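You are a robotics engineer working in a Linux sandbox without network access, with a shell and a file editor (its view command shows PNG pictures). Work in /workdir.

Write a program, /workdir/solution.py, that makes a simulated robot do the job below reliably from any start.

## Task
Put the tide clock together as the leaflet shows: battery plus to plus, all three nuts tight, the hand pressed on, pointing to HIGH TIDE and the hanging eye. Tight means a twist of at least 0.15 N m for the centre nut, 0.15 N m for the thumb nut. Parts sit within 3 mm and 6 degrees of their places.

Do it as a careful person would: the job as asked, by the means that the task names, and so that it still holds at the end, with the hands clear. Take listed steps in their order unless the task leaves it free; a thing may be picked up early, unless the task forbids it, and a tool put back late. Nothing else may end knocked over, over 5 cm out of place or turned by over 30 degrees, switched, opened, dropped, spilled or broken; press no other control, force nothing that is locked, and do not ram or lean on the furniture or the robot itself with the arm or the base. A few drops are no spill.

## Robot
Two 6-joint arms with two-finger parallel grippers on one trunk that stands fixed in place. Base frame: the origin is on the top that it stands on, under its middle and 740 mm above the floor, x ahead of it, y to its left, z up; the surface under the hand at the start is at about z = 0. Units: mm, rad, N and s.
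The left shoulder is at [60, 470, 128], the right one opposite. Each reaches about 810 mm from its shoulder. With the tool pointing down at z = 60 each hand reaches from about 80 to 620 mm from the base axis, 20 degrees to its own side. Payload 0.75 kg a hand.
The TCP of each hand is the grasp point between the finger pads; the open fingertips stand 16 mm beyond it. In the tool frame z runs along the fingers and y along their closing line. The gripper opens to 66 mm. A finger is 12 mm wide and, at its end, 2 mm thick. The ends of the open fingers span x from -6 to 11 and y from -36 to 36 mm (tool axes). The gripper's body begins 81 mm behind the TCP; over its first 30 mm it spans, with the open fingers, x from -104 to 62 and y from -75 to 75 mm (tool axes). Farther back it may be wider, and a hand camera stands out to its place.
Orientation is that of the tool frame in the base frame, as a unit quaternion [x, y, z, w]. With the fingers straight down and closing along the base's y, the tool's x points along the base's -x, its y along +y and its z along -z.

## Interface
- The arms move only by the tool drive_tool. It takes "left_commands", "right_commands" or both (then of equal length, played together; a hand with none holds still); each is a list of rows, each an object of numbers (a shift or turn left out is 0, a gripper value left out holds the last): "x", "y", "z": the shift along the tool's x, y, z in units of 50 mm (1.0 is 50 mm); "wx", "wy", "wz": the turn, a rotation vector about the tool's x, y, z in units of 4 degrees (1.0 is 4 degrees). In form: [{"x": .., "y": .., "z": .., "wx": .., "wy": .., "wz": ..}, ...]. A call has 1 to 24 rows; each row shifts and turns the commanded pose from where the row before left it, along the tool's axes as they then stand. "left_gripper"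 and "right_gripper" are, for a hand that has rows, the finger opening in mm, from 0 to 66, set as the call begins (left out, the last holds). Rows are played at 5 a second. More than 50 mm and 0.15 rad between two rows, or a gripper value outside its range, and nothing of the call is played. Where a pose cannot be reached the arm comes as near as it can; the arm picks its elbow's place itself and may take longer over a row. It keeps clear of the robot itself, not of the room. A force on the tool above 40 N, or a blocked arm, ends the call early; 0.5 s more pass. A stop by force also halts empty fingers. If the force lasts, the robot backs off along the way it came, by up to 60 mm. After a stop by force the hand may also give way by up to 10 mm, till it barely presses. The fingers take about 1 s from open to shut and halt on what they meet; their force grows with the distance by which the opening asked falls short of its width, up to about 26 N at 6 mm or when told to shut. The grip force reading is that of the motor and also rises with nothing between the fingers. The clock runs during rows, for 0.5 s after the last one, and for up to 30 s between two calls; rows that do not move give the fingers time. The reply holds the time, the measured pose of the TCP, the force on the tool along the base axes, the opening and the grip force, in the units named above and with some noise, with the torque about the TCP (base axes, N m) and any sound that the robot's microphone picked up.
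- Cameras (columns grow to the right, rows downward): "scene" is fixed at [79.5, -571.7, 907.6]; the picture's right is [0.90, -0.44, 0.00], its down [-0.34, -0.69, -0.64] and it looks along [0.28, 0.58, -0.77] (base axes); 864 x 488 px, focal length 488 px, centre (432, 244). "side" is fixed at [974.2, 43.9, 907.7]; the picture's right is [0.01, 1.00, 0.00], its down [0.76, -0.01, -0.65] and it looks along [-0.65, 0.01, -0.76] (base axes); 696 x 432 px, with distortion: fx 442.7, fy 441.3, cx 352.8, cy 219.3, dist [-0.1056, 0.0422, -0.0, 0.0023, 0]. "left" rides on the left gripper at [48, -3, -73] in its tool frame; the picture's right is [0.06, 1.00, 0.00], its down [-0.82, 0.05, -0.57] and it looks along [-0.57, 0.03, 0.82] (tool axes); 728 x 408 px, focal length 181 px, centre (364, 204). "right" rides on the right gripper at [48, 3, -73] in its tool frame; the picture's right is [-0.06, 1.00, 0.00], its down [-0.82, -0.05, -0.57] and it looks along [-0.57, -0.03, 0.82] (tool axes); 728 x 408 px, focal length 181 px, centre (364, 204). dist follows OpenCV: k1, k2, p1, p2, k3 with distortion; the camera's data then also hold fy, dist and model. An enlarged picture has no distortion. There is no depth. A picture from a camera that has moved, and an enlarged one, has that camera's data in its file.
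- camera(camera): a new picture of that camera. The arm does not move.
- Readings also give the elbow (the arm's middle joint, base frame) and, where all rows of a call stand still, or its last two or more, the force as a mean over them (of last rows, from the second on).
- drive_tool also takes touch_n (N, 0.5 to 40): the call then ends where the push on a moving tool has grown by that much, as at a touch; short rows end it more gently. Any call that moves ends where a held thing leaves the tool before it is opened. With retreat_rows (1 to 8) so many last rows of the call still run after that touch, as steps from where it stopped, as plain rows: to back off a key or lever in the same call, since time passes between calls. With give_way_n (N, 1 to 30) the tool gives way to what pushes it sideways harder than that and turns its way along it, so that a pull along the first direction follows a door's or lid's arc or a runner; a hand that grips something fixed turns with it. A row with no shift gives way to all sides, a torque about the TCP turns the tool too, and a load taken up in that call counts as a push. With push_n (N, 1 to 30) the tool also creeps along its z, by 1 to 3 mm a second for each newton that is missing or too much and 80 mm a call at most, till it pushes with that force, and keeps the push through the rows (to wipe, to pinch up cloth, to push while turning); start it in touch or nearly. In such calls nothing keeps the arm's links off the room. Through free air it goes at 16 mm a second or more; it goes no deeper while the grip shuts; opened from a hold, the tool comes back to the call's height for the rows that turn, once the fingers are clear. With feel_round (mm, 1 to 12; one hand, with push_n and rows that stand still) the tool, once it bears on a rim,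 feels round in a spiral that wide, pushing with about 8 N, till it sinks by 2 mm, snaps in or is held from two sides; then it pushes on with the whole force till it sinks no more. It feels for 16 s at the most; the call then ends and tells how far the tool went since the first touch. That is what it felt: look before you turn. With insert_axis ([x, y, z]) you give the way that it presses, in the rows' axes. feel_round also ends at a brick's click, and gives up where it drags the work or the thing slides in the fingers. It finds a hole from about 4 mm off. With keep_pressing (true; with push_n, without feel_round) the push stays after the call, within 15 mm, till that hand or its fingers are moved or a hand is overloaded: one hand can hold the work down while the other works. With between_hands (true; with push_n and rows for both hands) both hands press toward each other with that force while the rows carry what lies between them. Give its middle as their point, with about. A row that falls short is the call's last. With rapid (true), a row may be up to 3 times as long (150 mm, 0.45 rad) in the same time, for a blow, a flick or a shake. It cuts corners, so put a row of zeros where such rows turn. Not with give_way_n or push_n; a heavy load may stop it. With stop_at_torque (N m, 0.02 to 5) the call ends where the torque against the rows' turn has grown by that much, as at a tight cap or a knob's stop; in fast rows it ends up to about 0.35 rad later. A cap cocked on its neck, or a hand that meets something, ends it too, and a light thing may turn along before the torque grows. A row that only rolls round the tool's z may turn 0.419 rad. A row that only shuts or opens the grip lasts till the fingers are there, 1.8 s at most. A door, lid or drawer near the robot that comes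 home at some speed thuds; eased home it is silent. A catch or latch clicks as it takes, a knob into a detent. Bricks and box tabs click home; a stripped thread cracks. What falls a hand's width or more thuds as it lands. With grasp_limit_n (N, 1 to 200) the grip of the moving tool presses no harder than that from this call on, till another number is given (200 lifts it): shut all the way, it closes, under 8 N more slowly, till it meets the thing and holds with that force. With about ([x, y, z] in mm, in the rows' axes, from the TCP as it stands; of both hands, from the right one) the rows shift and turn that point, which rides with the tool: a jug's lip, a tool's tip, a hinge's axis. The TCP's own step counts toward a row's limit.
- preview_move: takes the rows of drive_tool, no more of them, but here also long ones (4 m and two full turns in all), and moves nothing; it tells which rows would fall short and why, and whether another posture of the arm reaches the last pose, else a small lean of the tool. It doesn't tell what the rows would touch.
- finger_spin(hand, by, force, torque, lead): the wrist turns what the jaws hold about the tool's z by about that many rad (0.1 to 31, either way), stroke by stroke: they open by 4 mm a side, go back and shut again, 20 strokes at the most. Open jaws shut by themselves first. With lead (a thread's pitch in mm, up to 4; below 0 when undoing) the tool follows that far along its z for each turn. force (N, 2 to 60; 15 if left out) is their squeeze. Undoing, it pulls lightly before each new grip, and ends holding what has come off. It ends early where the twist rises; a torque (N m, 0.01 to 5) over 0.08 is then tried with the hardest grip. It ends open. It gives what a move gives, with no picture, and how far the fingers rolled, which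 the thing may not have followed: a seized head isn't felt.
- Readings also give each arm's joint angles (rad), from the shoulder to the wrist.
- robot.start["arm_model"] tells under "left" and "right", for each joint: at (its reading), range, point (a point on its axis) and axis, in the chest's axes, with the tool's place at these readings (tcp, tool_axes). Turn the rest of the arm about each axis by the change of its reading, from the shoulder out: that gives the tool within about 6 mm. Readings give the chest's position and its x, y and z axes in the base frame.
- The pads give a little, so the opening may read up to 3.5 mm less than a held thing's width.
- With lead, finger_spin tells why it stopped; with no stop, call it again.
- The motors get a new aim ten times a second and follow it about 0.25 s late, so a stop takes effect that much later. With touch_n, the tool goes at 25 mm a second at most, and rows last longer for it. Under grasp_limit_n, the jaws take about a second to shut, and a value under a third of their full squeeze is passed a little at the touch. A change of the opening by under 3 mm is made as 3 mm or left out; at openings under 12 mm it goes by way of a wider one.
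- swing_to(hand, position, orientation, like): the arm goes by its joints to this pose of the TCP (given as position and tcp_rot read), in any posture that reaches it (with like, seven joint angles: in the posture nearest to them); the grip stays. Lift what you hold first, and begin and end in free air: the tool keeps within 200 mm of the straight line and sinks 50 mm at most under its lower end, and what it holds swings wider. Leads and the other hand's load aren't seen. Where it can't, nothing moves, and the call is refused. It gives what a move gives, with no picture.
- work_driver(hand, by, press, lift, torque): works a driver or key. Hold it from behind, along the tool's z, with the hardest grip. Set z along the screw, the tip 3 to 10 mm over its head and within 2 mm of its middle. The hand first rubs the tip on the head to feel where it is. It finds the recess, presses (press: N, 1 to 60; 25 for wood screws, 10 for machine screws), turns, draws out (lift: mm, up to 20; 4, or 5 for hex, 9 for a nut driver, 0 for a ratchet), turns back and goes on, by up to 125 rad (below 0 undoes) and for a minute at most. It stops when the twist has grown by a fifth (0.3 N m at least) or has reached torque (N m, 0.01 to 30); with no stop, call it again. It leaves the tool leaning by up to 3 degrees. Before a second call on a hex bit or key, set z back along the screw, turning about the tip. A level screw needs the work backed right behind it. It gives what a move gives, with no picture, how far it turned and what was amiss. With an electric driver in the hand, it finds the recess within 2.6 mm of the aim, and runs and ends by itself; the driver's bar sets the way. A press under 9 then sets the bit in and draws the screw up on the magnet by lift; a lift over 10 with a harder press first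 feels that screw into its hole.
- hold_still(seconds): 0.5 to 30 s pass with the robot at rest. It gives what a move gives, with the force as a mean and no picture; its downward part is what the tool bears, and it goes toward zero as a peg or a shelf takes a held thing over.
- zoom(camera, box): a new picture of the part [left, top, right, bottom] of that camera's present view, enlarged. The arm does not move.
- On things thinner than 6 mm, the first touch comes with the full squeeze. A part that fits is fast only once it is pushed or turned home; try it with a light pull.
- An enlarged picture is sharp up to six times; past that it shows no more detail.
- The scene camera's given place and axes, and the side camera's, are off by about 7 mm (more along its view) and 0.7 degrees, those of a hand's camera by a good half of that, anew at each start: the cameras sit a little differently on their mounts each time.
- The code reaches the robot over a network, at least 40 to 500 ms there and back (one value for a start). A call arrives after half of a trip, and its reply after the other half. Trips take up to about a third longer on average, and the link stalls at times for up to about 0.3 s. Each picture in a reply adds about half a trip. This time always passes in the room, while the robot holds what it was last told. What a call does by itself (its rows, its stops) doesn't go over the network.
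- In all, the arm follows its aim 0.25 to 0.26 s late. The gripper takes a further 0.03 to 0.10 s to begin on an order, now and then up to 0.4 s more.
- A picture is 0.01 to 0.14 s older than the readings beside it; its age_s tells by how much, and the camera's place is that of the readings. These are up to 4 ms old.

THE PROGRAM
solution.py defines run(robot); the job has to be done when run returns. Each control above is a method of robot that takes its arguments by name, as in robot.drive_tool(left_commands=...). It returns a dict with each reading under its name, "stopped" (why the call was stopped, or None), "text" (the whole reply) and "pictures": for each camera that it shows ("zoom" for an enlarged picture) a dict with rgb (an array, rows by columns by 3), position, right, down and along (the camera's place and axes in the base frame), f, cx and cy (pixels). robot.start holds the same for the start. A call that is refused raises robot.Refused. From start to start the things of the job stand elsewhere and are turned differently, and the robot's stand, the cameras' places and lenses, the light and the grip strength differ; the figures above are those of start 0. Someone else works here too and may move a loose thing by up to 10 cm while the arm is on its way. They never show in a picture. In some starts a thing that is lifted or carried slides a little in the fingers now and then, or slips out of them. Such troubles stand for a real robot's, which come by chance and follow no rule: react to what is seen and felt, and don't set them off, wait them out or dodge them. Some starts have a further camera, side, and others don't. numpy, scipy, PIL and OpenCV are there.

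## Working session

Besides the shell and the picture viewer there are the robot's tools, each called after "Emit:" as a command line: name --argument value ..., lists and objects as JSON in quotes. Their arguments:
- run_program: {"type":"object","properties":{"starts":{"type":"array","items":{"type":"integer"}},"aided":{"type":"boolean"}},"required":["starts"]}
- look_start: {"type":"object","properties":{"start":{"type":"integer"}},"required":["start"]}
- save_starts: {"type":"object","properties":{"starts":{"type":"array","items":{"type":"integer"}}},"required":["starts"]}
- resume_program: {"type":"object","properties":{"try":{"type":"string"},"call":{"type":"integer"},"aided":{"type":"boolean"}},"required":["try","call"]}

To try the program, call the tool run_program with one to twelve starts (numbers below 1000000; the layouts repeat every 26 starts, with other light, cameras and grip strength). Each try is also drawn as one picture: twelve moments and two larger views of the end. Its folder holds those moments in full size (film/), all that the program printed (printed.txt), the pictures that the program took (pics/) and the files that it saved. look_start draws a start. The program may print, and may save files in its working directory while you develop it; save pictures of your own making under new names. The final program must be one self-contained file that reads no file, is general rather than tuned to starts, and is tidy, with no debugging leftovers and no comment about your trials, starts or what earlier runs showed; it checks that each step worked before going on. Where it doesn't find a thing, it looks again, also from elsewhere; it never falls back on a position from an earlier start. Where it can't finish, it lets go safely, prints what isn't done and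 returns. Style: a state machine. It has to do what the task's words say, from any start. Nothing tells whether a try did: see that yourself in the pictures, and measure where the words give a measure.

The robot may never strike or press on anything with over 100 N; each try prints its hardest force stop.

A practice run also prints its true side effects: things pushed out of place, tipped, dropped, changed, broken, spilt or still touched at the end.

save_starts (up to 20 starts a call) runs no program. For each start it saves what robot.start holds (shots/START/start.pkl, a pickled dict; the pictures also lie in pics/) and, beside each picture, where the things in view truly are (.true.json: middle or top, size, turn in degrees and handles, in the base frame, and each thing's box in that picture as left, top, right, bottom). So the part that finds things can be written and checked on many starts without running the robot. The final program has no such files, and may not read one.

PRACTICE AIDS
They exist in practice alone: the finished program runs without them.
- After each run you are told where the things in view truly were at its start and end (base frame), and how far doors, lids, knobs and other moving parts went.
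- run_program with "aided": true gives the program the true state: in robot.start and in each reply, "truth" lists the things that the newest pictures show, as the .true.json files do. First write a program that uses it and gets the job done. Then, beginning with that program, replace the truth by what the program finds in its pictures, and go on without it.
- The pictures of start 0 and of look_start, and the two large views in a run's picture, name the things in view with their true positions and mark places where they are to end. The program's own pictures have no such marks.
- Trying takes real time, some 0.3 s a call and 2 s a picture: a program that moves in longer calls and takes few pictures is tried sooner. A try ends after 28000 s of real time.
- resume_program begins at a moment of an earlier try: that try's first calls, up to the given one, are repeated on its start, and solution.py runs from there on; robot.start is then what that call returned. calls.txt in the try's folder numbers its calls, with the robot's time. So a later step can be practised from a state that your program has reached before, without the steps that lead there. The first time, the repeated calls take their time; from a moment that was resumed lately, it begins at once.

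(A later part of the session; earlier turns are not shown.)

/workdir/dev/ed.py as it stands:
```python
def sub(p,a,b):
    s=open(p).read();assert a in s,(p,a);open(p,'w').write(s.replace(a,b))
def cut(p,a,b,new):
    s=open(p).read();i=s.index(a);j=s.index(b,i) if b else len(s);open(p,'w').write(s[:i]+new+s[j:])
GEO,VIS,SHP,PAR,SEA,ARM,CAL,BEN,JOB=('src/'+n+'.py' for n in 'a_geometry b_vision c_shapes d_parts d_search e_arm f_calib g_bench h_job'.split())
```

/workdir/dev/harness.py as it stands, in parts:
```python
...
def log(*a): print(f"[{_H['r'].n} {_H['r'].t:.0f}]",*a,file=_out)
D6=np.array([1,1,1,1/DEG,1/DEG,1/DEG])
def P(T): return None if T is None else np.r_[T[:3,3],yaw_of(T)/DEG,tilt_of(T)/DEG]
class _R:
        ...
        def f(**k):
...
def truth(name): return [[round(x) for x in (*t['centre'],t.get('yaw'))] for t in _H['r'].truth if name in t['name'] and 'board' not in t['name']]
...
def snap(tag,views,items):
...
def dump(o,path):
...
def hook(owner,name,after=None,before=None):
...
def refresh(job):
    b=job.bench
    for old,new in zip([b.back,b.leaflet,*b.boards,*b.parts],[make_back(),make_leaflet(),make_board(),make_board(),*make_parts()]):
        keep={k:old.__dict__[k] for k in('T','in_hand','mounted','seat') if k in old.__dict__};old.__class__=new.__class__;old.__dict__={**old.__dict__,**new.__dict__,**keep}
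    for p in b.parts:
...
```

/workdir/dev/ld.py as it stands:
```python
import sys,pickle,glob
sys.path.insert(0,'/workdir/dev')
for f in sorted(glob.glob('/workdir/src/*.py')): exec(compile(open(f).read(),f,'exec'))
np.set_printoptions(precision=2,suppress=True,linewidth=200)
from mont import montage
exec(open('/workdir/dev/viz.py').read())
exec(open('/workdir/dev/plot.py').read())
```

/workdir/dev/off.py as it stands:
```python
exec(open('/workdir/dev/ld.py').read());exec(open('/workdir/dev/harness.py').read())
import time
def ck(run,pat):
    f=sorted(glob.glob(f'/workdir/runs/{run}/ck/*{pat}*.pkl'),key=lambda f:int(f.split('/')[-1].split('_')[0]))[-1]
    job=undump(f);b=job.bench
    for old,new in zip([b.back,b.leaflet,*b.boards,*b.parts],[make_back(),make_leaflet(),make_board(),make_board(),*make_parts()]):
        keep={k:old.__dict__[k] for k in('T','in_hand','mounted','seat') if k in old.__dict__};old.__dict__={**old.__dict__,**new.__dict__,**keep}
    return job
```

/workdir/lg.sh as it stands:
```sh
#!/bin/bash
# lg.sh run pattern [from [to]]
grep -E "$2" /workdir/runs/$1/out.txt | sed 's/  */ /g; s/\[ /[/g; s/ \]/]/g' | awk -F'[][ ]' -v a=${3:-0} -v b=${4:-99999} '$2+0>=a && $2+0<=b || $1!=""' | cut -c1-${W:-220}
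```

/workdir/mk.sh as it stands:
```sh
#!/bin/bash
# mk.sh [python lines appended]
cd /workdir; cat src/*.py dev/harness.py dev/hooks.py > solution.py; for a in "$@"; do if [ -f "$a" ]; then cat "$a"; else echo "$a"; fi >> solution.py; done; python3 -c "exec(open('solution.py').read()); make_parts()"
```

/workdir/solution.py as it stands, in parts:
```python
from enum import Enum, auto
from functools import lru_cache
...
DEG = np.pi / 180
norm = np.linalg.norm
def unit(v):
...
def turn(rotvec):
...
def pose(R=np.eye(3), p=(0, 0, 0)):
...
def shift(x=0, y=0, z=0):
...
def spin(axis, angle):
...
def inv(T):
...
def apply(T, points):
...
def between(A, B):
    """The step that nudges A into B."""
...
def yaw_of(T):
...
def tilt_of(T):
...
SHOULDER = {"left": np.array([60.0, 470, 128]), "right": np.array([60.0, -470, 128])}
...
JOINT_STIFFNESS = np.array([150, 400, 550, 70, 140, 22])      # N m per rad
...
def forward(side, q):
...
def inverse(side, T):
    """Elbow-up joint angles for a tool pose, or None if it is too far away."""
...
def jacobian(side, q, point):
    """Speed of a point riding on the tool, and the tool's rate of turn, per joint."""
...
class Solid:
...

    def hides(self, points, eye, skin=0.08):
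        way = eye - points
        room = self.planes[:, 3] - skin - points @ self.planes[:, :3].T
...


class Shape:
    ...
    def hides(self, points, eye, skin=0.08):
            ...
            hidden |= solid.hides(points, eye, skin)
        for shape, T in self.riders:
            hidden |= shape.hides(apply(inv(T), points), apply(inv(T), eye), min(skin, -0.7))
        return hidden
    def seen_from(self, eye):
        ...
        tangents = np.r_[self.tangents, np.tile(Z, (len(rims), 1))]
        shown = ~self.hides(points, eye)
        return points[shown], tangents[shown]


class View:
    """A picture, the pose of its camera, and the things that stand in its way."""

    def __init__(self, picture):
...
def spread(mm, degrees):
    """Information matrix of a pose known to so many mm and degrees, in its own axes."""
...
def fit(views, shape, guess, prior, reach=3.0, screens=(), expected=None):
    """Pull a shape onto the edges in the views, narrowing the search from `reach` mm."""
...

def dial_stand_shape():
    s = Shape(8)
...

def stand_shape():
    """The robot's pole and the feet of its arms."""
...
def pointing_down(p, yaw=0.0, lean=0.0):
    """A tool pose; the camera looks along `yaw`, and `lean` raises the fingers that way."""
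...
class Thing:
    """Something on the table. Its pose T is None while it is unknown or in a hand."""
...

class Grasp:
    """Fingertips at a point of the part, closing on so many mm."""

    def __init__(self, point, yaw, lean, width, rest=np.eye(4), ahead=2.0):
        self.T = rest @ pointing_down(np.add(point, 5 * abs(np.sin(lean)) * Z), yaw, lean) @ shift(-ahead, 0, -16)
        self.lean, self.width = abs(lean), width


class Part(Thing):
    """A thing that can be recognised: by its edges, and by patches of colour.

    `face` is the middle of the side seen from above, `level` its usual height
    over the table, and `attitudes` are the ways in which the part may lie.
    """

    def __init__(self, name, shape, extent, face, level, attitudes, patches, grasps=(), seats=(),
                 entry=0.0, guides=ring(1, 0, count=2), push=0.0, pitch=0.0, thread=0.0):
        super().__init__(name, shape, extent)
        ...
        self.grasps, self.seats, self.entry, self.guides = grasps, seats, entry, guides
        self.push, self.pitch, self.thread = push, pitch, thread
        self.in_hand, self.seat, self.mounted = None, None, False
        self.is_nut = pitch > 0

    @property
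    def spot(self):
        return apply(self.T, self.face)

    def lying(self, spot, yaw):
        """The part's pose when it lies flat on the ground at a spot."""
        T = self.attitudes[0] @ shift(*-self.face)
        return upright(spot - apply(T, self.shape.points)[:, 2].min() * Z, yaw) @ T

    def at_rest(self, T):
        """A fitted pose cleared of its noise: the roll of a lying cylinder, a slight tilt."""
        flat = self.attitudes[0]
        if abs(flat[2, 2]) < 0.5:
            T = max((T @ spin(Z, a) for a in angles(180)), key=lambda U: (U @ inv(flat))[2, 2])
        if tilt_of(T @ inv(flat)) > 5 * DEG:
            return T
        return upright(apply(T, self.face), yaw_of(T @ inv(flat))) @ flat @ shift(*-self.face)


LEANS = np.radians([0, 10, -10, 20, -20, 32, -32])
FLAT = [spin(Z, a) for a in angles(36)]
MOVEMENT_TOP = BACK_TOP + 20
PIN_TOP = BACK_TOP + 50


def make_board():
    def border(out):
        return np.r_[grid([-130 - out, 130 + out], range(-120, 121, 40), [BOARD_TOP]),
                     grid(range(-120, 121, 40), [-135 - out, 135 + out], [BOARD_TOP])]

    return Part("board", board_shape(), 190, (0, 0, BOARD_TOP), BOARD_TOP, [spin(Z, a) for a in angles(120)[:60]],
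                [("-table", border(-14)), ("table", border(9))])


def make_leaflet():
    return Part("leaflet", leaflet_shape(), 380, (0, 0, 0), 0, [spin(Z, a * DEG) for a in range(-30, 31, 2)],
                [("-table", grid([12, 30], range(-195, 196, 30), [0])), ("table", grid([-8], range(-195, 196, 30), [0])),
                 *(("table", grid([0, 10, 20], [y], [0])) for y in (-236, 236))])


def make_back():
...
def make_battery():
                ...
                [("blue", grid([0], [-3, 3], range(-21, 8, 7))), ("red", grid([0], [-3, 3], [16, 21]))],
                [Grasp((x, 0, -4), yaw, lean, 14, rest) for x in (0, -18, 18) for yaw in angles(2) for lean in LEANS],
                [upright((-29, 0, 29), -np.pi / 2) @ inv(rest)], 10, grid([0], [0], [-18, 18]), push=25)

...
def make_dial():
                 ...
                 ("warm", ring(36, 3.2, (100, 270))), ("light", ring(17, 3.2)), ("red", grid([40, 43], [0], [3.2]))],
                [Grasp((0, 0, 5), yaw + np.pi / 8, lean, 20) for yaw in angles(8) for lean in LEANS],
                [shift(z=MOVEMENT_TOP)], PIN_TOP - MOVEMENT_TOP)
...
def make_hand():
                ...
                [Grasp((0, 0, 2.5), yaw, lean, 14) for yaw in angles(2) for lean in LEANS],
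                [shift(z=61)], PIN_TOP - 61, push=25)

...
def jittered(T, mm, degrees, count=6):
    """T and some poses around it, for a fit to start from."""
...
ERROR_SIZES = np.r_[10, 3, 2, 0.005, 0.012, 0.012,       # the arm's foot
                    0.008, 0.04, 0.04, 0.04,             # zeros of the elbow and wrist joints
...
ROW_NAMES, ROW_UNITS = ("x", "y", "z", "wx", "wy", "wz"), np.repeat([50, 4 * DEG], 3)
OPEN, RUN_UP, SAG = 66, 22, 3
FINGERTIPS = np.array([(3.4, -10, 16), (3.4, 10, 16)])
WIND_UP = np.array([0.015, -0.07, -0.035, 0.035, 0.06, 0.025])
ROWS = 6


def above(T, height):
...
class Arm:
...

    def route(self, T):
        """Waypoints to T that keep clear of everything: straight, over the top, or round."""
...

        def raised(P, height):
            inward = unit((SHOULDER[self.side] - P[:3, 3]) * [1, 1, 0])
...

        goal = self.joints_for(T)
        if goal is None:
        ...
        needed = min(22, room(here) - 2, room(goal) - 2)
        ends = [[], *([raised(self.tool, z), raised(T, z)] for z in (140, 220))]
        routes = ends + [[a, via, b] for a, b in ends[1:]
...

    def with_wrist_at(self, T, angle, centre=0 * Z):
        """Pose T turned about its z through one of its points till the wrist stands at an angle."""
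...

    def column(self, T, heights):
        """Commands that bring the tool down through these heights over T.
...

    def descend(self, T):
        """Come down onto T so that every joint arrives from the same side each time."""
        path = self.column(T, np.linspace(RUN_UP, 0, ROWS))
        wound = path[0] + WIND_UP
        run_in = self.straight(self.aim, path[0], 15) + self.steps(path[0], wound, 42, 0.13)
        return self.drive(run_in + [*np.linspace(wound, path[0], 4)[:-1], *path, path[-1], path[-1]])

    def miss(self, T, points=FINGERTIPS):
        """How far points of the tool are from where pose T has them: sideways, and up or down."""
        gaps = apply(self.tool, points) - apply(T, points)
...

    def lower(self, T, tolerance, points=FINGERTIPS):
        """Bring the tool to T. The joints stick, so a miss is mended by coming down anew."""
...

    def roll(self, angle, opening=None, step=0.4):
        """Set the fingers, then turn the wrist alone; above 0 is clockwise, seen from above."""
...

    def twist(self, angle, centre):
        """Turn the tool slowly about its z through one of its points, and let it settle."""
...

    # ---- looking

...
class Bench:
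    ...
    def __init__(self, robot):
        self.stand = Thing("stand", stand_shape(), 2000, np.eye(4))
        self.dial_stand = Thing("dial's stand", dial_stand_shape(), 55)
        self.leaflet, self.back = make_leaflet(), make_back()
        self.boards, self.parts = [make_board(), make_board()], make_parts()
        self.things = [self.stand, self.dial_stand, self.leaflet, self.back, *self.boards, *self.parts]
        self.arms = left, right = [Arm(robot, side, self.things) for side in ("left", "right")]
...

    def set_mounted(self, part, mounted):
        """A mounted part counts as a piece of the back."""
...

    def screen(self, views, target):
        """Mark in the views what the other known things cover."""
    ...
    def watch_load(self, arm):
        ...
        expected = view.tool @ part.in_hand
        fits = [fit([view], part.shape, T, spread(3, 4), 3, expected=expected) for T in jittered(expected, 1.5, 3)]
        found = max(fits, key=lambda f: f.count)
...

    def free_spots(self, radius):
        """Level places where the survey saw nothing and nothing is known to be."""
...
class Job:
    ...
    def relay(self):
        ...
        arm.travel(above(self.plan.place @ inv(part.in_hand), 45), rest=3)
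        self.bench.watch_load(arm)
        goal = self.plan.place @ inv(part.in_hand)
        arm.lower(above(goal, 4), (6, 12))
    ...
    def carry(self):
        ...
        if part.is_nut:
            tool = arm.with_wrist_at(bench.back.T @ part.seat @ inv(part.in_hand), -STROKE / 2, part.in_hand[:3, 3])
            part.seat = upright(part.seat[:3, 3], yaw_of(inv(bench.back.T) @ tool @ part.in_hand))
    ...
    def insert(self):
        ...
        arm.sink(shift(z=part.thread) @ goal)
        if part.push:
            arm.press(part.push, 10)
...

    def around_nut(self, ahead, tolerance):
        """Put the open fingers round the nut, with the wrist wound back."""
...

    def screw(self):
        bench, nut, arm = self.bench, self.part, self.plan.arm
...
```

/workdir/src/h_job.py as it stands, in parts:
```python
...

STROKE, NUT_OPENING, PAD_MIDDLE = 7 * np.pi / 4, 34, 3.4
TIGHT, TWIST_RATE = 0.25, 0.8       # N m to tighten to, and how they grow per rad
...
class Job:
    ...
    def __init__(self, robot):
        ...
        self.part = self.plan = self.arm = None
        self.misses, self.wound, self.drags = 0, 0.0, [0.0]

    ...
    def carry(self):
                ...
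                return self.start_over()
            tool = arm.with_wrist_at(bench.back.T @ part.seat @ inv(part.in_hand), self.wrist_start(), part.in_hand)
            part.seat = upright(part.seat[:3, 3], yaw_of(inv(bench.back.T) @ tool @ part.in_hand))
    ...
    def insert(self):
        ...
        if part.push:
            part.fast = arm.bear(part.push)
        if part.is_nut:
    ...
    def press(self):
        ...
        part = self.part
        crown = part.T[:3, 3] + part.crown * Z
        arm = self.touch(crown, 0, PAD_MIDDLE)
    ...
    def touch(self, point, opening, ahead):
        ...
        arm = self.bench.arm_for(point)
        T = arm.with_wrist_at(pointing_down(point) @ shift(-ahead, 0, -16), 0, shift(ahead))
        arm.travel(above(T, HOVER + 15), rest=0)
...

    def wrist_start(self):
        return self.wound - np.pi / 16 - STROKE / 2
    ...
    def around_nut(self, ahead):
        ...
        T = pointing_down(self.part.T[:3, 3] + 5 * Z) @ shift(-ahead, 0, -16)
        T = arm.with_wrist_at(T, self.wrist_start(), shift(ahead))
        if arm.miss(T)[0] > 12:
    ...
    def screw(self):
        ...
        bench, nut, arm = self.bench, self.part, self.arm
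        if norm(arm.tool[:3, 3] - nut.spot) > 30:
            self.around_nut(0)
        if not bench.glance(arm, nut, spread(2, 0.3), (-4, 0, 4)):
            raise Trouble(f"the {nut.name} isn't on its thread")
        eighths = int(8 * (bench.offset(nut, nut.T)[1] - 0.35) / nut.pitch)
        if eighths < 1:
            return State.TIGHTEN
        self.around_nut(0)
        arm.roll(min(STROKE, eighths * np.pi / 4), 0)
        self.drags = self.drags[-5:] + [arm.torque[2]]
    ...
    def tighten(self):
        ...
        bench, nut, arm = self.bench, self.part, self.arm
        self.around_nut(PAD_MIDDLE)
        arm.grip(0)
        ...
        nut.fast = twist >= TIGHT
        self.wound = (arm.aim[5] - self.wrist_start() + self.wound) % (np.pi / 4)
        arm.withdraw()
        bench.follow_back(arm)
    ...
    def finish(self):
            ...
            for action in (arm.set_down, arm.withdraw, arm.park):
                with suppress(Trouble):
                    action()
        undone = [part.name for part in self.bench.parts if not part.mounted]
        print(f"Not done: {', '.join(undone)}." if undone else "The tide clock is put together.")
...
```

```bash
cd /workdir && cat > tmp/ed1.py <<'E'
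exec(open('dev/ed.py').read())
sub(GEO,'from enum import','from collections import Counter\nfrom contextlib import suppress\nfrom enum import')
# ---- arm
sub(ARM,'OPEN, RUN_UP, SAG = 66, 22, 3','OPEN, HOVER, RUN_UP = 66, 50, 22')
sub(ARM,'\nROWS = 6','')
cut(ARM,'        def raised(P','        goal = self.joints_for(T)','')
sub(ARM,'[raised(self.tool, z), raised(T, z)] for z','[self.raised(P, max(z - P[2, 3], 0)) for P in (self.tool, T)] for z')
sub(ARM,'    def route(self','''    def raised(self, T, height):
        """Joint angles for a pose higher up, drawn in toward the shoulder if need be."""
        inward = unit((SHOULDER[self.side] - T[:3, 3]) * [1, 1, 0])
        tries = (self.joints_for(shift(*pull * inward) @ above(T, height)) for pull in (0, 8, 25, 60, 120))
        return next((q for q in tries if q is not None), None)

    def route(self''')
cut(ARM,'    def with_wrist_at','    def column(self','''    def with_wrist_at(self, T, angle, centre):
        """Pose T turned about its z through one of its points till the wrist stands at an angle."""
        q = inverse(self.side, inv(self.base) @ T)
        if q is None:
            raise Trouble(f"the {self.side} arm can't reach {T[:3, 3].round()}")
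        return T @ shift(*centre) @ spin(Z, angle + self.zeros[5] - q[5]) @ shift(*-centre)

    def rise(self, height, rest=0):
        """Draw straight back, the way the fingers came."""
        top = self.raised(self.tool, height)
        if top is not None and (stopped := self.drive(self.straight(self.aim, top, 12) + [top] * rest)):
            raise Trouble(f"the {self.side} arm was stopped: {stopped}")

''')
cut(ARM,'    def descend(self','    def miss(self','''    def descend(self, T):
        """Come down onto T so that every joint arrives from the same side each time."""
        path = self.column(T, (RUN_UP, RUN_UP / 2, 0, 0, 0))
        wound = path[0] + WIND_UP
        run_in = self.steps(self.aim, path[0], 15, 0.13) + self.steps(path[0], wound, 42, 0.13)
        if stopped := self.drive([*run_in, *np.linspace(wound, path[0], 4)[:-1], *path]):
            raise Trouble(f"the {self.side} arm was stopped: {stopped}")

''')
cut(ARM,'    def lower(self','    def roll(self','''    @property
    def push(self):
        return self.force[2] - self.tare

    def lower(self, T, tolerance, points=FINGERTIPS):
        """Bring the tool to T. The joints stick, so a miss is mended by coming down anew."""
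        if self.miss(T).max() > 25:
            self.trail = np.zeros(6)
            self.descend(above(T, 20))
            self.trail, self.tare = self.aim - self.q, self.force[2]
        for i in range(10):
            self.descend(T)
            if self.push > 12:
                raise Trouble(f"the {self.side} hand met something")
            if np.all(self.miss(T, points) < np.multiply(tolerance, 1 + max(i - 2, 0) / 6)):
                break
            self.trail = self.trail + np.clip(self.reach(T) - self.q, -0.03, 0.03) / min(1.3 + i / 2, 2.5)

    def sink(self, T):
        """Go on straight down to T and a little beyond, in stages, till the tool is held up."""
        start = self.tool[2, 3] - T[2, 3]
        heights = np.linspace(start, -6, int(max(start, 0) / 6) + 3)
        aims = self.column(above(T, start), heights - start)
        for height, q in zip(heights[1:], aims[1:] + (self.aim - aims[0])):
            stopped = self.drive([q] * 3)
            if stopped or self.push > 5 or self.tool[2, 3] - T[2, 3] > height + 6:
                break

    def bear(self, force):
        """Lean on what the tool stands on with so many N, or till it snaps in. Tells whether it did."""
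        self.heard = ""
        for _ in range(8):
            missing = min((10 if "snap" in self.heard else force) - self.push, 8)
            rates = jacobian(self.side, self.q, apply(forward(self.side, self.q), 12 * Z))[2] / 1000
            aim = self.aim - missing * rates / JOINT_STIFFNESS
            if missing < 2 or self.drive([(self.aim + aim) / 2] + [aim] * 3):
                break
        return "snap" in self.heard

    def withdraw(self):
        """Ease off, open the fingers a little, draw them back, and open them wide."""
        if self.tool[2, 3] < 120:
            self.drive(self.steps(self.aim, self.q + self.trail, 10, 0.1))
            self.grip(min(self.opening + 12, OPEN))
            self.rise(HOVER + 10)
        if self.opening < OPEN - 3:
            self.grip(OPEN)

    def set_down(self):
        """Lower the load, if there is one, onto whatever is under it."""
        if self.held:
            lowest = apply(self.tool @ self.held.in_hand, self.held.shape.points)[:, 2].min()
            self.held = None
            self.sink(above(self.tool, -lowest))

''')
cut(ARM,'    def twist(self','    # ---- looking','''    def twist(self, angle, axle):
        """Turn the tool slowly clockwise about the z of a frame that rides on it."""
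        A = self.tool_at(self.aim) @ axle
        turns = np.linspace(0, -angle, int(angle / 0.13) + 2)[1:]
        aims = [self.reach(A @ spin(Z, a) @ inv(axle)) for a in turns]
        if stopped := self.drive(aims + aims[-1:] * 3):
            raise Trouble(f"the {self.side} arm was stopped: {stopped}")

    def grip(self, opening, rows=1):
        self.drive([self.aim] * rows, opening)

''')
# ---- job
sub(JOB,'self.wrist_start(), part.in_hand)','''-STROKE / 2, part.in_hand[:3, 3])''')
sub(JOB,'0, shift(ahead))','0, ahead * X)')
sub(JOB,'self.wrist_start(), shift(ahead))','self.wound, ahead * X)')
cut(JOB,'    def wrist_start','    def around_nut','''    def note_flats(self):
        """Work out how far the wrist can wind back so that the fingers meet the nut's flats."""
        on_corners = self.arm.opening > 0.96 * self.part.grasps[0].width
        self.wound = (self.arm.aim[5] + on_corners * EIGHTH / 2 + WRIST_END) % EIGHTH - WRIST_END

    def wind_back(self):
        self.note_flats()
        self.arm.roll(self.wound - self.arm.aim[5], NUT_OPENING)

''')
sub(JOB,'        self.wound = (arm.aim[5] - self.wrist_start() + self.wound) % (np.pi / 4)\n','        self.note_flats()\n')
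sub(JOB,'arm.roll(min(STROKE, eighths * np.pi / 4), 0)','arm.roll(EIGHTH * min(eighths, (WRIST_END - arm.aim[5]) // EIGHTH), 0)')
sub(JOB,'STROKE, NUT_OPENING, PAD_MIDDLE = 7 * np.pi / 4, 34, 3.4','NUT_OPENING, PAD_MIDDLE = 34, 3.4\nEIGHTH, WRIST_END = np.pi / 4, 2.96\nSTROKE = 7 * EIGHTH')
sub(JOB,'self.wound, self.drags = 0, 0.0,','self.wound, self.drags = 0, -STROKE / 2,')
sub(JOB,'''        self.bench.watch_load(arm)
        goal''','''        with suppress(Trouble):
            self.bench.watch_load(arm)
        goal''')
sub(JOB,'''        if eighths < 1:
            return State.TIGHTEN
''','''        if eighths < 1 and self.dial_in_doubt:
            self.dial_in_doubt = False
            arm.withdraw()
            bench.follow_back(arm)
            bench.set_mounted(bench.dial, False)
            return State.CHOOSE
        if eighths < 1:
            return State.TIGHTEN
        self.dial_in_doubt = nut is bench.centre_nut
''')
sub(JOB,"-STROKE / 2, [0.0]\n","-STROKE / 2, [0.0]\n        self.dial_in_doubt = False\n")
sub(JOB,'''        if norm(arm.tool[:3, 3] - nut.spot) > 30:
            self.around_nut(0)
''','''        if norm(arm.tool[:3, 3] - nut.spot) > 30:
            arm.travel(above(self.nut_grip(0), HOVER), rest=3)
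            arm.grip(NUT_OPENING)
''')
cut(JOB,'    def around_nut','    def screw(self','''    def nut_grip(self, ahead):
        """The tool's pose round the nut, with the wrist wound back."""
        T = pointing_down(self.part.T[:3, 3] + 5 * Z) @ shift(-ahead, 0, -16)
        return self.arm.with_wrist_at(T, self.wound, ahead * X)

''')
sub(JOB,'''        self.around_nut(0)
''','''        if np.any(arm.miss(self.nut_grip(0)) > (1.8, 2)):
            arm.lower(self.nut_grip(0), (0.9, 1.2))
''')
sub(JOB,'self.around_nut(PAD_MIDDLE)','arm.lower(self.nut_grip(PAD_MIDDLE), (0.9, 1))')
# ---- parts
cut(PAR,'class Grasp','class Part','''class Grasp:
    """The tool's pose in the part's frame, and the width that the fingers close on."""

    def __init__(self, T, width, lean=0.0):
        self.T, self.width, self.lean, self.cost = T, width, lean, 5 * abs(lean)


def pinch(point, yaw, lean, width, rest=np.eye(4), ahead=2.0):
    """The grasp with the fingertips at a point of the part, `ahead` mm off the wrist's axis."""
    tips = pointing_down(np.add(point, 5 * abs(np.sin(lean)) * Z), yaw, lean)
    return Grasp(rest @ tips @ shift(-ahead, 0, -16), width, lean)


''')
s=open(PAR).read().replace('[Grasp((','[pinch((');open(PAR,'w').write(s)
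sub(PAR,'push=0.0, pitch=0.0, thread=0.0):','perch=2.5, crown=None, pitch=0.0, thread=0.0):')
sub(PAR,'self.push, self.pitch, self.thread = push, pitch, thread','self.perch, self.crown, self.pitch, self.thread = perch + thread, crown, pitch, thread')
sub(PAR,'self.in_hand, self.seat, self.mounted = None, None, False','self.in_hand, self.seat, self.fast, self.mounted = None, None, False, False\n        self.failed_grasps = []')
sub(PAR,'[-18, 18]), push=25)','[-18, 18]), perch=8.5, crown=7)')
sub(PAR,'PIN_TOP - 61, push=25)','PIN_TOP - 61, perch=5.5, crown=11)')
sub(PAR,'yaw + np.pi / 8, lean, 20)','yaw + np.pi / 8, lean, 19.8)')
s=open(JOB).read().replace('bear(part.push)','bear(PUSH)').replace('part.push','part.crown');open(JOB,'w').write(s)
sub(JOB,'NUT_OPENING, PAD_MIDDLE = 34, 3.4','NUT_OPENING, PAD_MIDDLE, PUSH = 34, 3.4, 31')
# ---- vision: riders show their edges
sub(VIS,'''        shown = ~self.hides(points, eye)
        return points[shown], tangents[shown]''','''        shown = ~self.hides(points, eye)
        points, tangents = points[shown], tangents[shown]
        for i, (shape, T) in enumerate(self.riders):
            edges, along = shape.seen_from(apply(inv(T), eye))
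            shown = ~self.hides(apply(T, edges), eye, but=i)
            points, tangents = np.r_[points, apply(T, edges)[shown]], np.r_[tangents, along[shown] @ T[:3, :3].T]
        return points, tangents''')
sub(VIS,'''    def hides(self, points, eye, skin=0.08):
        hidden = np''','''    def hides(self, points, eye, skin=0.08, but=None):
        hidden = np''')
sub(VIS,'''        for shape, T in self.riders:
            hidden |= shape.hides(apply(inv(T), points), apply(inv(T), eye), min(skin, -0.7))''','''        for i, (shape, T) in enumerate(self.riders):
            if i != but:
                hidden |= shape.hides(apply(inv(T), points), apply(inv(T), eye), min(skin, -0.7))''')
# ---- bench
cut(SHP,'def dial_stand_shape','def stand_shape','')
sub(BEN,'''        self.dial_stand = Thing("dial's stand", dial_stand_shape(), 55)\n''','')
s=open(BEN).read().replace('self.dial_stand, ','');open(BEN,'w').write(s)
sub(BEN,'        self.things = [','        self.dial, self.centre_nut = self.parts[2:4]\n        self.things = [')
cut(BEN,'    def set_mounted','    def screen(self','''    def nearest_seat(self, part, T):
        return min(part.seats, key=lambda seat: norm(between(self.back.T @ seat, T)[3:]))

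    def offset(self, part, T):
        """How pose T differs from the part's seat: mm aside, mm above, tilt and turn."""
        seat = self.back.T @ self.nearest_seat(part, T)
        height = (apply(T, part.guides) - apply(seat, part.guides))[:, 2].max()
        return norm((T - seat)[:2, 3]), height, tilt_of(T @ inv(seat)), yaw_of(T @ inv(seat))

    def set_mounted(self, part, mounted):
        """A mounted part counts as a piece of the back."""
        if mounted:
            part.seat, part.T = self.nearest_seat(part, part.T), None
        else:
            part.T = self.back.T @ part.seat
        part.mounted = mounted
        self.back.shape.riders = [(p.shape, p.seat) for p in self.parts if p.mounted]

    def arm_for(self, point):
        return min(self.arms, key=lambda arm: norm(point - SHOULDER[arm.side]))

''')
cut(BEN,'        fits = [fit([view], part.shape, T, spread(3, 4)','    def free_spots','''        for mm, degrees, count in ((1.5, 3, 6), (4, 12, 40)):
            fits = [fit([view], part.shape, T, spread(2 * mm, 1.5 * degrees), 3, expected=expected)
                    for T in jittered(expected, mm, degrees, count)]
            found = max(fits, key=lambda f: f.count * f.share)
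            if found.share > 0.7:
                break
        if found.share < 0.5 or arm.opening < 1:
            raise Trouble(f"the {part.name} isn't to be seen in the fingers")
        part.in_hand = inv(view.tool) @ found.T

''')
E
python3 tmp/ed1.py
cat > dev/hooks.py <<'E'
def hooks():
    J=lambda:_H['job']
    hook(None,'fit_errors',lambda r,arm,f,S,*a: len(S)>=9 and not dump((arm.side,f,S,r[0],arm.errors),f'd/calib_{arm.side}.pkl') and log('calib',arm.side,P(r[0]),r[1],arm.errors/ERROR_SIZES))
    hook(None,'candidates',lambda r,v,p,*a: log('cand',p.name,[(round(float(m),2),apply(T,p.face).round().tolist()) for m,T in r[:3]]))
    def rel(b,p,T): s=b.nearest_seat(p,T);return between(b.back.T@pose(p=s[:3,3]),T@pose(s.T))*D6
    def insp(T,b,p,g):
        V=_H['views'];log('inspect',p.name,P(T),'marks',np.array(_H['marks'][-2:]),truth(p.name),*(('off',rel(b,p,T),truth('back')) if T is not None and len(p.seats) and b.offset(p,T)[0]<15 else ()));snap('insp'+p.name,V,[(p.shape,g if T is None else T)]);dump((V,p.name,g,T),f"d/{V[0].n}_insp.pkl")
    hook(None,'best_fit',lambda r,*a:_H.__setitem__('marks',_H.get('marks',[])[-5:]+[r[1]]))
    hook(Bench,'inspect',insp)
    def gl(ok,b,arm,t,*a):
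        V=_H['views'][-1:];f=fit(V,t.shape,t.T,spread(.1,.1),.5);log('glance',t.name,ok,round(f.share,2),f.count,*((apply(inv(b.back.T),t.T[:3,3]),truth(t.name),truth('dial'),truth('back')) if J().state.name=='SCREW' and t.is_nut else (between(_H['gT'],t.T)*D6,)));snap('gl'+t.name,V,[(t.shape,t.T)]);dump((V,t.name,_H['gT'],t.T),f"d/{V[0].n}_gl.pkl")
    hook(Bench,'glance',gl,lambda b,arm,t,*a:_H.__setitem__('gT',t.T))
    def wl(ok,b,arm):
        V=_H['views'][-1:];p=arm.held;f=fit(V,p.shape,V[0].tool@p.in_hand,spread(.1,.1),.5);log('load',p.name,round(f.share,2),'change',between(_H['ih'],p.in_hand)*D6,'vs plan',between(np.eye(4),p.in_hand@J().plan.grasp.T)*D6,'w',arm.opening);snap('load'+p.name,V,[(p.shape,V[0].tool@p.in_hand)]);dump((V,p.name,_H['ih'],p.in_hand),f"d/{V[0].n}_load.pkl")
    hook(Bench,'watch_load',wl,lambda b,arm:_H.__setitem__('ih',arm.held.in_hand))
    hook(Arm,'descend',lambda r,a,T,*x,**k: log('descend',a.side,between(T@shift(z=16),a.tool@shift(z=16))*D6,'F',a.force))
    hook(Job,'plan_pick',lambda r,j: log('plan',j.part.name,'relay' if j.part.seat is None else 'direct',round(float(j.plan.cost),2),j.plan.arm.side,'lean',round(j.plan.grasp.lean/DEG),j.plan.opening,P(j.plan.place)))
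    def off(a):
        p=a.held;b=J().bench;return ('off',rel(b,p,a.tool@p.in_hand)) if p and p.seat is not None else ('tip',apply(inv(b.back.T)@a.tool,(0,0,16)))
    _H['off']=off
    for nm in('bear','roll','twist'): hook(Arm,nm,lambda r,a,*x,nm=nm,**k: log(nm,*[round(float(v),2) for v in x if np.isscalar(v)],*off(a),'F',a.force,'Mz',a.torque[2],'lag',round((a.aim-a.q)[5]*1e3),'w',a.opening,r or ''))
    hook(Arm,'sink',None,lambda a,T:log('  stage0',*off(a),a.force))
    hook(Arm,'grip',lambda r,a,o,*x,**k: log('grip',round(o),a.opening))
    hook(Arm,'drive',lambda r,a,*x,**k: _sys._getframe(2).f_code.co_name in('sink','bear') and log('  stage',_sys._getframe(2).f_code.co_name,*off(a),a.force))
    class T2(Trouble):
        def __init__(s,m): super().__init__(m[:90]);log('TROUBLE',m[:150])
    globals()['Trouble']=T2
E
sed -i "s/in('T','in_hand','mounted','seat')/in('T','in_hand','mounted','seat','fast','failed_grasps')/" dev/harness.py dev/off.py
./mk.sh && python3 -m pyflakes solution.py 2>&1 | head
```

```text
python3.13: No module named pyflakes
```

Emit:
run_program --starts '[26,27,28,29]' --aided true

```text
start 26: the program ran to its end; ended at 1096 s after 561 calls; force stops 0; side effects: none; picture: runs/024_start26/film.png
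truly, at the start (base frame, mm): tide clock back middle [344.0, 102.0, 35.0], turned -88.0 degrees; clock movement middle [254.0, 509.0, 30.0], turned -166.0 degrees; tide dial middle [385.0, 340.0, 26.0], turned -90.0 degrees; porthole rim middle [360.0, -149.0, 27.0], turned -180.0 degrees; battery middle [348.0, 264.0, 15.0], turned 18.0 degrees; centre nut middle [357.0, -56.0, 14.0], turned 81.0 degrees; clock hand middle [527.0, 487.0, 6.0], turned -89.0 degrees; thumb nut middle [182.0, -159.0, 7.0], turned -150.0 degrees; thumb nut middle [198.0, -306.0, 15.0], turned 95.0 degrees; movement board middle [335.0, 360.0, 10.0], turned -90.0 degrees; porthole board middle [323.0, -188.0, 4.0], turned -93.0 degrees; tide clock leaflet middle [593.0, 115.0, 133.0], turned -86.0 degrees
truly, at the end (base frame, mm): tide clock back middle [340.0, 102.0, 35.0], turned -88.0 degrees; clock movement middle [339.0, 75.0, 53.0], turned -104.0 degrees; tide dial middle [330.0, 76.0, 54.0], turned -102.0 degrees; porthole rim middle [328.0, 37.0, 47.0], turned -81.0 degrees; battery middle [303.0, 101.0, 29.0], turned -88.0 degrees; centre nut middle [330.0, 70.0, 63.0], turned -130.0 degrees; clock hand middle [342.0, 61.0, 72.0], turned -104.0 degrees; thumb nut middle [182.0, -159.0, 7.0], turned -150.0 degrees; thumb nut middle [198.0, -306.0, 15.0], turned 95.0 degrees; movement board middle [335.0, 360.0, 10.0], turned -90.0 degrees; porthole board middle [323.0, -188.0, 4.0], turned -93.0 degrees
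truly, parts that move: radio tuning knob turns from 0 (shut) to 270 (open) degrees: 0 at the start, 0 to 0 on the way, 0 at the end
CARRY: the rim isn't to be seen in the fingers
CARRY: the rim isn't to be seen in the fingers
INSERT: the right arm was stopped: stopped in row 7 (right hand): the arm was blocked; the command
CARRY: the right arm has no free way to [282.  99. 135.]
CARRY: the right arm has no free way to [282.  99. 135.]
CARRY: the right arm has no free way to [282.  99. 135.]
CARRY: the right arm has no free way to [282.  99. 135.]
CARRY: the right arm has no free way to [282.  99. 135.]
CARRY: the right arm has no free way to [282.  99. 135.]
CARRY: the right arm has no free way to [282.  99. 135.]
CARRY: the right arm has no free way to [282.  99. 135.]
Not done: rim, thumb nut, thumb nut.
calls 561 t 1096 END rim

start 27: the program ran to its end; ended at 1352 s after 648 calls; force stops 0; side effects: none; picture: runs/024_start27/film.png
truly, at the start (base frame, mm): tide clock back middle [265.0, 37.0, 35.0], turned -91.0 degrees; clock movement middle [318.0, 473.0, 31.0], turned -133.0 degrees; tide dial middle [343.0, 306.0, 26.0], turned -92.0 degrees; porthole rim middle [325.0, -165.0, 27.0], turned 146.0 degrees; battery middle [114.0, 243.0, 7.0], turned -57.0 degrees; centre nut middle [41.0, -72.0, 6.0], turned -162.0 degrees; clock hand middle [344.0, 195.0, 14.0], turned 97.0 degrees; thumb nut middle [90.0, -157.0, 7.0], turned -13.0 degrees; thumb nut middle [159.0, -167.0, 15.0], turned -91.0 degrees; porthole board middle [285.0, -210.0, 4.0], turned -90.0 degrees; tide clock leaflet middle [550.0, 50.0, 133.0], turned -90.0 degrees; movement board middle [294.0, 328.0, 10.0], turned -92.0 degrees
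truly, at the end (base frame, mm): tide clock back middle [261.0, 53.0, 35.0], turned -96.0 degrees; clock movement middle [262.0, 52.0, 43.0], turned -97.0 degrees; tide dial middle [253.0, 53.0, 43.0], turned -100.0 degrees; porthole rim middle [253.0, 54.0, 37.0], turned 83.0 degrees; battery middle [224.0, 57.0, 29.0], turned -96.0 degrees; centre nut middle [253.0, 53.0, 54.0], turned 146.0 degrees; clock hand middle [265.0, 52.0, 67.0], turned -97.0 degrees; thumb nut middle [261.0, 122.0, 63.0], turned 112.0 degrees; thumb nut middle [245.0, -15.0, 62.0], turned 13.0 degrees; movement board middle [294.0, 328.0, 10.0], turned -92.0 degrees; porthole board middle [285.0, -210.0, 4.0], turned -90.0 degrees
Not done: thumb nut.
calls 648 t 1352 END thumb nut

start 28: the program ran to its end; ended at 1402 s after 739 calls; force stops 0; side effects: none; picture: runs/024_start28/film.png
truly, at the start (base frame, mm): tide clock back middle [305.0, 100.0, 35.0], turned -90.0 degrees; clock movement middle [279.0, 454.0, 33.0], turned 38.0 degrees; tide dial middle [394.0, 346.0, 26.0], turned -91.0 degrees; porthole rim middle [300.0, -214.0, 27.0], turned -12.0 degrees; battery middle [321.0, 263.0, 15.0], turned 41.0 degrees; centre nut middle [300.0, -39.0, 14.0], turned -64.0 degrees; clock hand middle [459.0, 414.0, 14.0], turned -63.0 degrees; thumb nut middle [532.0, -161.0, 7.0], turned -109.0 degrees; thumb nut middle [476.0, -155.0, 9.0], turned -35.0 degrees; movement board middle [345.0, 367.0, 10.0], turned -91.0 degrees; porthole board middle [335.0, -160.0, 4.0], turned -90.0 degrees; tide clock leaflet middle [600.0, 100.0, 133.0], turned -90.0 degrees
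truly, at the end (base frame, mm): tide clock back middle [298.0, 102.0, 35.0], turned -92.0 degrees; clock movement middle [299.0, 102.0, 43.0], turned -92.0 degrees; tide dial middle [290.0, 102.0, 43.0], turned -92.0 degrees; porthole rim middle [291.0, 103.0, 37.0], turned -92.0 degrees; battery middle [261.0, 103.0, 29.0], turned -92.0 degrees; centre nut middle [290.0, 102.0, 54.0], turned 82.0 degrees; clock hand middle [302.0, 102.0, 67.0], turned -92.0 degrees; thumb nut middle [288.0, 33.0, 62.0], turned 124.0 degrees; thumb nut middle [292.0, 171.0, 63.0], turned -14.0 degrees; movement board middle [345.0, 367.0, 10.0], turned -91.0 degrees; porthole board middle [334.0, -160.0, 4.0], turned -90.0 degrees
truly, parts that move: toy piano key C5 sharp slides from 0 (shut) to 8 (open) mm: -0 at the start, -0 to -0 on the way, -0 at the end; toy piano key C5 slides from 0 (shut) to 8 (open) mm: -0 at the start, -0 to -0 on the way, -0 at the end; toy piano key D5 sharp slides from 0 (shut) to 8 (open) mm: -0 at the start, -0 to -0 on the way, -0 at the end; toy piano key D5 slides from 0 (shut) to 8 (open) mm: -0 at the start, -0 to -0 on the way, -0 at the end
CARRY: the left arm was stopped: stopped in row 7 (left hand): the held thing left the tool; the 
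PICK: the right hand met something
The tide clock is put together.
calls 739 t 1402 END None

start 29: the program ran to its end; ended at 1124 s after 547 calls; force stops 0; side effects: clock rim is still touched; picture: runs/024_start29/film.png
truly, at the start (base frame, mm): tide clock back middle [337.0, 134.0, 35.0], turned -96.0 degrees; clock movement middle [348.0, 537.0, 31.0], turned -27.0 degrees; tide dial middle [386.0, 370.0, 26.0], turned -90.0 degrees; porthole rim middle [352.0, -218.0, 27.0], turned 2.0 degrees; battery middle [196.0, 308.0, 13.0], turned -168.0 degrees; centre nut middle [318.0, 8.0, 6.0], turned -72.0 degrees; clock hand middle [253.0, 504.0, 14.0], turned 97.0 degrees; thumb nut middle [181.0, -161.0, 10.0], turned 48.0 degrees; thumb nut middle [557.0, -147.0, 7.0], turned -78.0 degrees; movement board middle [336.0, 390.0, 10.0], turned -90.0 degrees; porthole board middle [321.0, -173.0, 4.0], turned -88.0 degrees; tide clock leaflet middle [596.0, 111.0, 133.0], turned -93.0 degrees
truly, at the end (base frame, mm): tide clock back middle [353.0, 113.0, 35.0], turned -98.0 degrees; clock movement middle [406.0, 224.0, 26.0], turned 104.0 degrees; tide dial middle [397.0, 223.0, 28.0], turned 104.0 degrees; porthole rim middle [337.0, 26.0, 100.0], turned -72.0 degrees; battery middle [317.0, 118.0, 29.0], turned -98.0 degrees; centre nut middle [395.0, 218.0, 18.0], turned -72.0 degrees; clock hand middle [405.0, 215.0, 4.0], turned 103.0 degrees; thumb nut middle [181.0, -161.0, 10.0], turned 48.0 degrees; thumb nut middle [557.0, -147.0, 7.0], turned -78.0 degrees; porthole board middle [321.0, -173.0, 4.0], turned -88.0 degrees; tide clock leaflet middle [596.0, 111.0, 133.0], turned -93.0 degrees; movement board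 middle [336.0, 390.0, 10.0], turned -90.0 degrees
truly, parts that move: toy piano key C5 slides from 0 (shut) to 8 (open) mm: -0 at the start, -0 to -0 on the way, -0 at the end; toy piano key C5 sharp slides from 0 (shut) to 8 (open) mm: -0 at the start, -0 to -0 on the way, -0 at the end; toy piano key D5 slides from 0 (shut) to 8 (open) mm: -0 at the start, -0 to -0 on the way, -0 at the end; toy piano key D5 sharp slides from 0 (shut) to 8 (open) mm: -0 at the start, -0 to -0 on the way, -0 at the end; toy piano key E5 slides from 0 (shut) to 8 (open) mm: -0 at the start, -0 to -0 on the way, -0 at the end
CARRY: the back isn't to be seen
Traceback (most recent call last):
  File "solution.py", line 1954, in run
    job.step()
    ~~~~~~~~^^
  File "solution.py", line 1607, in step
    self.state = getattr(self, self.state.name.lower())()
                 ~~~~~~~~~~~~~~~~~~~~~~~~~~~~~~~~~~~~~~^^
  File "solution.py", line 1718, in carry
    arm.travel(above(bench.back.T @ part.seat @ inv(part.in_hand), HOVER + part.entry), rest=4)
                     ~~~~~~~~~~~~~^~~~~~~~~~~
ValueError: matmul: Input operand 0 does not have enough dimensions (has 0, gufunc core with signature (n?,k),(k,m?)->(n?,m?) requires 1)

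calls 547 t 1124 CARRY rim
```

```bash
cd /workdir; git init -q 2>/dev/null; echo -e "runs\nshots\ntmp\npics\nstart0" > .gitignore; git add -A >/dev/null 2>&1; git commit -qm "first full" 2>&1 | tail -1; cp -r src tmp/src_024; f(){ W=135 ./lg.sh $1 . | grep -v "grip\|cand\|CHOOSE\|== SCREW" | awk "/$2/{f=1} f" | head -${3:-40}; }; f 024_start26 "PICK rim" 48; echo; f 024_start29 "CARRY rim" 44
```

```text
bash: line 233: git: command not found
[473 912] ===== PLAN_PICK rim cpu 108
[473 912] plan rim direct 3.02 right lean 20 19.5 [336.47 107.39 18.26 -178.01 0.]
[473 912] ===== PICK rim cpu 112
[475 921] glance rim True 0.97 358 [-0.19 0.11 0.13 0. 0. -0.13]
[477 926] descend right [2.52 -0.12 0.35 0.13 0.25 -0.31] F [0.2 0.7 1.7]
[478 928] descend right [-1.09 -0.57 1.13 0.22 0.25 0.32] F [-0.4 1.3 1.9]
[479 932] descend right [1.15 -0.36 0.12 -0.33 -0.12 -0.06] F [0.3 1.2 2.2]
[482 935] load rim 0.8 change [1.91 4.42 -3.84 -1.1 -4.27 -1.3] vs plan [3.3 -0.54 -1.86 -3.21 -0.81 2.77] w 3.2
[482 935] ===== CARRY rim cpu 112
[484 940] load rim 0.87 change [0.07 -0.06 -0.24 -0.04 -0.23 0.18] vs plan [3.45 -0.65 -1.86 -3.48 -0.86 2.67] w 3.2
[485 940] glance back True 0.69 360 [-0.18 0.59 -0.27 0. 0. -0.03]
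[485 940] ===== INSERT rim cpu 120
[486 952] descend right [8.37 4.16 11.4 -0.66 1.17 0.48] F [0.5 1.4 -1.]
[487 955] descend right [-1.58 -0.76 -1.98 -0.12 0.05 -0.07] F [0.7 1.5 -1.2]
[488 958] descend right [1.25 0.61 -0.24 0.15 0.11 0.09] F [0. 1.6 -1.3]
[489 961] descend right [-0.94 0.08 -0.07 0.01 0.01 -0.19] F [0.5 0.7 -2.]
[490 964] descend right [-0.24 -0.56 -0.1 -0.2 0.13 0.02] F [1.2 0.2 -2.5]
[491 964] load rim 0.79 change [0.17 0.12 -0.25 0.09 -0.16 -0.34] vs plan [3.24 -0.58 -1.69 -3.52 -0.76 3.04] w 3.2
[491 964] stage0 off [0.27 0.05 27.3 -0.23 0.35 -0.3] [1.2 0.2 -2.5]
[492 965] stage sink off [0.78 0.9 21.58 -0.21 0.27 -0.2] [-0.7 3.2 -0.8]
[493 966] stage sink off [1.12 1.77 18.89 0.01 0.09 -0.13] [0.1 1.1 7.]
[494 966] load rim 0.85 change [-1.78 0.34 3.43 0.11 3.65 -5.41] vs plan [-1.38 0.25 -0.13 1.74 -0.4 6.91] w 3.0
[495 969] ===== CARRY rim cpu 122
[497 971] TROUBLE the rim isn't to be seen in the fingers
[497 971] ===== RECOVER rim cpu 123
[498 973] ===== CARRY rim cpu 123
[500 974] TROUBLE the rim isn't to be seen in the fingers
[500 974] ===== RECOVER rim cpu 124
[501 976] ===== CARRY rim cpu 125
[503 979] load rim 0.52 change [1.66 0.2 -1.17 -0.75 -2.64 -0.8] vs plan [-1.67 -0.1 -1.26 -0.43 -1.3 8.54] w 3.2
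[504 979] glance back True 0.67 303 [0.71 -0.31 0.02 0. 0. -0.09]
[504 979] ===== INSERT rim cpu 134
[505 991] descend right [3.09 0.22 8.95 -0.49 0.94 -0.05] F [2.5 4.5 -2.5]
[506 994] descend right [4.35 0.77 8.97 -0.58 0.5 0.05] F [1.7 4.9 -0.4]
[507 997] descend right [-2.18 -0.24 -5.23 0.15 -0.48 -0.03] F [1.3 3.6 -2.3]
[508 1000] descend right [-3.39 -0.27 -8.79 0.31 -0.59 -0.05] F [0.6 1.9 -2.4]
[509 1003] descend right [-2.94 -0.95 -6.7 0.51 -0.52 -0.27] F [0.8 1.4 -2.1]
[510 1006] descend right [-1.49 -1.16 -4.75 0.15 -0.3 0.05] F [0.3 1.7 -1.3]
[511 1009] descend right [-0.73 -0.02 -2.03 0.23 -0.37 0.03] F [0.6 0.7 -1.9]
[512 1009] load rim 0.88 change [0.12 -3.16 -1.79 -4.23 -0.74 0.6] vs plan [-0.56 -0.43 -0.01 -1.01 -5.59 8.23] w 3.0
[513 1012] descend right [-1.27 0.84 -1.36 0.01 -0.27 0.09] F [0.3 1.9 -2.5]
[514 1016] descend right [-0.23 0.2 -0.84 0.04 -0.13 0.03] F [-0.2 1.2 -0.7]
[515 1016] load rim 0.88 change [0.08 0. -0.01 0.09 -0.02 0.09] vs plan [-0.56 -0.36 -0.03 -1.07 -5.5 8.15] w 3.0
[515 1016] stage0 off [-1.23 0.05 28.36 0.04 0. 0.06] [-0.2 1.2 -0.7]
[516 1017] stage sink off [0.01 0.06 23.28 0.03 -0.01 0.08] [0.5 1.3 -1.3]
[517 1018] stage sink off [0.33 0.78 19.92 0.18 -0.12 0.03] [-0.9 0.4 4.8]
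[518 1018] load rim 0.87 change [-0.7 -0.04 1.21 -0.44 1.33 -0.19] vs plan [-0.48 -0.04 -0.01 0.29 -5.85 7.94] w 3.0
[519 1020] ===== CARRY rim cpu 135

[415 803] ===== CARRY rim cpu 106
[418 810] load rim 0.81 change [0.18 -0.14 0.03 -0.08 -0.33 -0.02] vs plan [-0.24 -0.55 -1.67 -1.47 0.18 -2.89] w 2.8
[419 810] glance back True 0.81 145 [0.2 -0.26 -0.17 0. 0. 0.13]
[419 810] ===== INSERT rim cpu 107
[420 814] descend right [4.72 0.79 5.38 0.23 1.02 -0.37] F [1.1 3.2 0.3]
[421 817] descend right [4.26 -0.59 3.8 0.27 0.69 -0.44] F [-0.1 2.3 -1.5]
[422 820] descend right [1.51 0.15 1.72 -0.08 0.3 -0.11] F [1.2 1.6 -2.]
[423 823] descend right [1.37 0.49 0.84 -0.07 0.16 -0.05] F [1.7 1.5 -2.1]
[424 826] descend right [0.87 -1.47 0.46 0.18 0.19 -0.12] F [0.7 2. -1.9]
[425 829] descend right [0.68 1.15 -0.14 -0.02 0.13 -0.07] F [0.7 2.1 -1.8]
[426 832] descend right [0.51 0.14 0.02 -0.03 -0.09 0.01] F [1.3 0.7 -1.3]
[427 832] load rim 0.81 change [0.07 0.06 -0.02 0.28 -0.09 0.03] vs plan [-0.12 -0.62 -1.65 -1.53 -0.1 -2.9] w 2.8
[427 832] stage0 off [-0.25 -0.19 27.21 0.37 -0.11 0.04] [1.3 0.7 -1.3]
[428 834] stage sink off [-0.2 -0.39 22.08 0.33 -0.13 0.11] [0.6 1.1 -1.6]
[429 835] stage sink off [-0.16 -0.62 17.02 0.33 -0.07 0.1] [1.3 1.9 -1.6]
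[430 836] stage sink off [0.02 -0.45 11.86 0.32 -0.02 0.17] [0.4 1.1 -1.7]
[431 837] stage sink off [0.19 -0.22 5.28 0.24 -0.07 0.16] [0.4 1.4 -0.9]
[432 838] stage sink off [0.33 -0.24 0.91 0.41 -0.15 0.17] [0.7 0.7 1.3]
[433 840] stage sink off [0.55 0.27 0.53 0.5 -0.3 0.24] [-3.1 -6.1 8.]
[434 840] load rim 0.72 change [-0.39 -0.44 0.27 -0.37 0.28 0.3] vs plan [-0.29 -0.56 -1.81 -1.76 0.36 -3.11] w 2.8
[439 846] glance back True 0.76 399 [-0.61 -0.65 -0.06 0. 0. 0.48]
[439 846] ===== LOCATE rim cpu 108
[444 857] inspect rim None marks [0.48 0.48] [[349, 105, 37, -97]]
[450 866] inspect rim None marks [0.42 0.42] [[349, 105, 37, -97]]
[456 876] inspect rim None marks [0.43 0.45] [[349, 105, 37, -97]]
[482 931] inspect rim [360.87 109.44 11.81 173. 6.15] marks [0.46 0.51] [[349, 105, 37, -97]]
[482 931] ===== CHECK rim cpu 132
[482 931] ===== PLAN_PICK rim cpu 132
[482 931] plan rim direct 0.2 left lean 0 19.5 [339.52 135.36 17.95 174.21 0.]
[482 931] ===== PICK rim cpu 132
[484 936] glance rim False 0.49 118 [0. 0. 0. 0. 0. 0.]
[484 936] ===== LOCATE rim cpu 133
[488 942] inspect rim [358.4 105.43 18.01 172.92 0.] marks [0.55 0.83] [[349, 105, 37, -97]]
[488 942] ===== CHECK rim cpu 135
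[488 942] ===== PLAN_PICK rim cpu 135
[488 942] plan rim direct 0.06 left lean 0 19.5 [339.52 135.36 17.95 174.21 0.]
[488 942] ===== PICK rim cpu 135
[490 946] glance rim True 0.81 269 [0.09 -0.1 -0.03 0. 0. -0.04]
[492 951] descend left [0.06 1.75 4.58 0.06 0.27 -0.17] F [0.3 0.3 1.4]
[493 954] descend left [-0.01 0.84 -0.61 -0.24 0.22 0.19] F [0.4 -1.2 1.4]
[496 957] load rim 0.95 change [0.48 1.5 -1.08 0.39 -0.8 -1.09] vs plan [0.34 -0.23 -0.23 0.95 -0.23 1.56] w 2.8
[496 957] ===== CARRY rim cpu 136
[498 960] load rim 0.92 change [-0.13 1.09 -0.91 1.12 -0.32 -0.75] vs plan [0.63 -0.02 -0.03 1.72 -1.1 2.3] w 2.8
[499 960] glance back False 0.17 26 [0. 0. 0. 0. 0. 0.]
```

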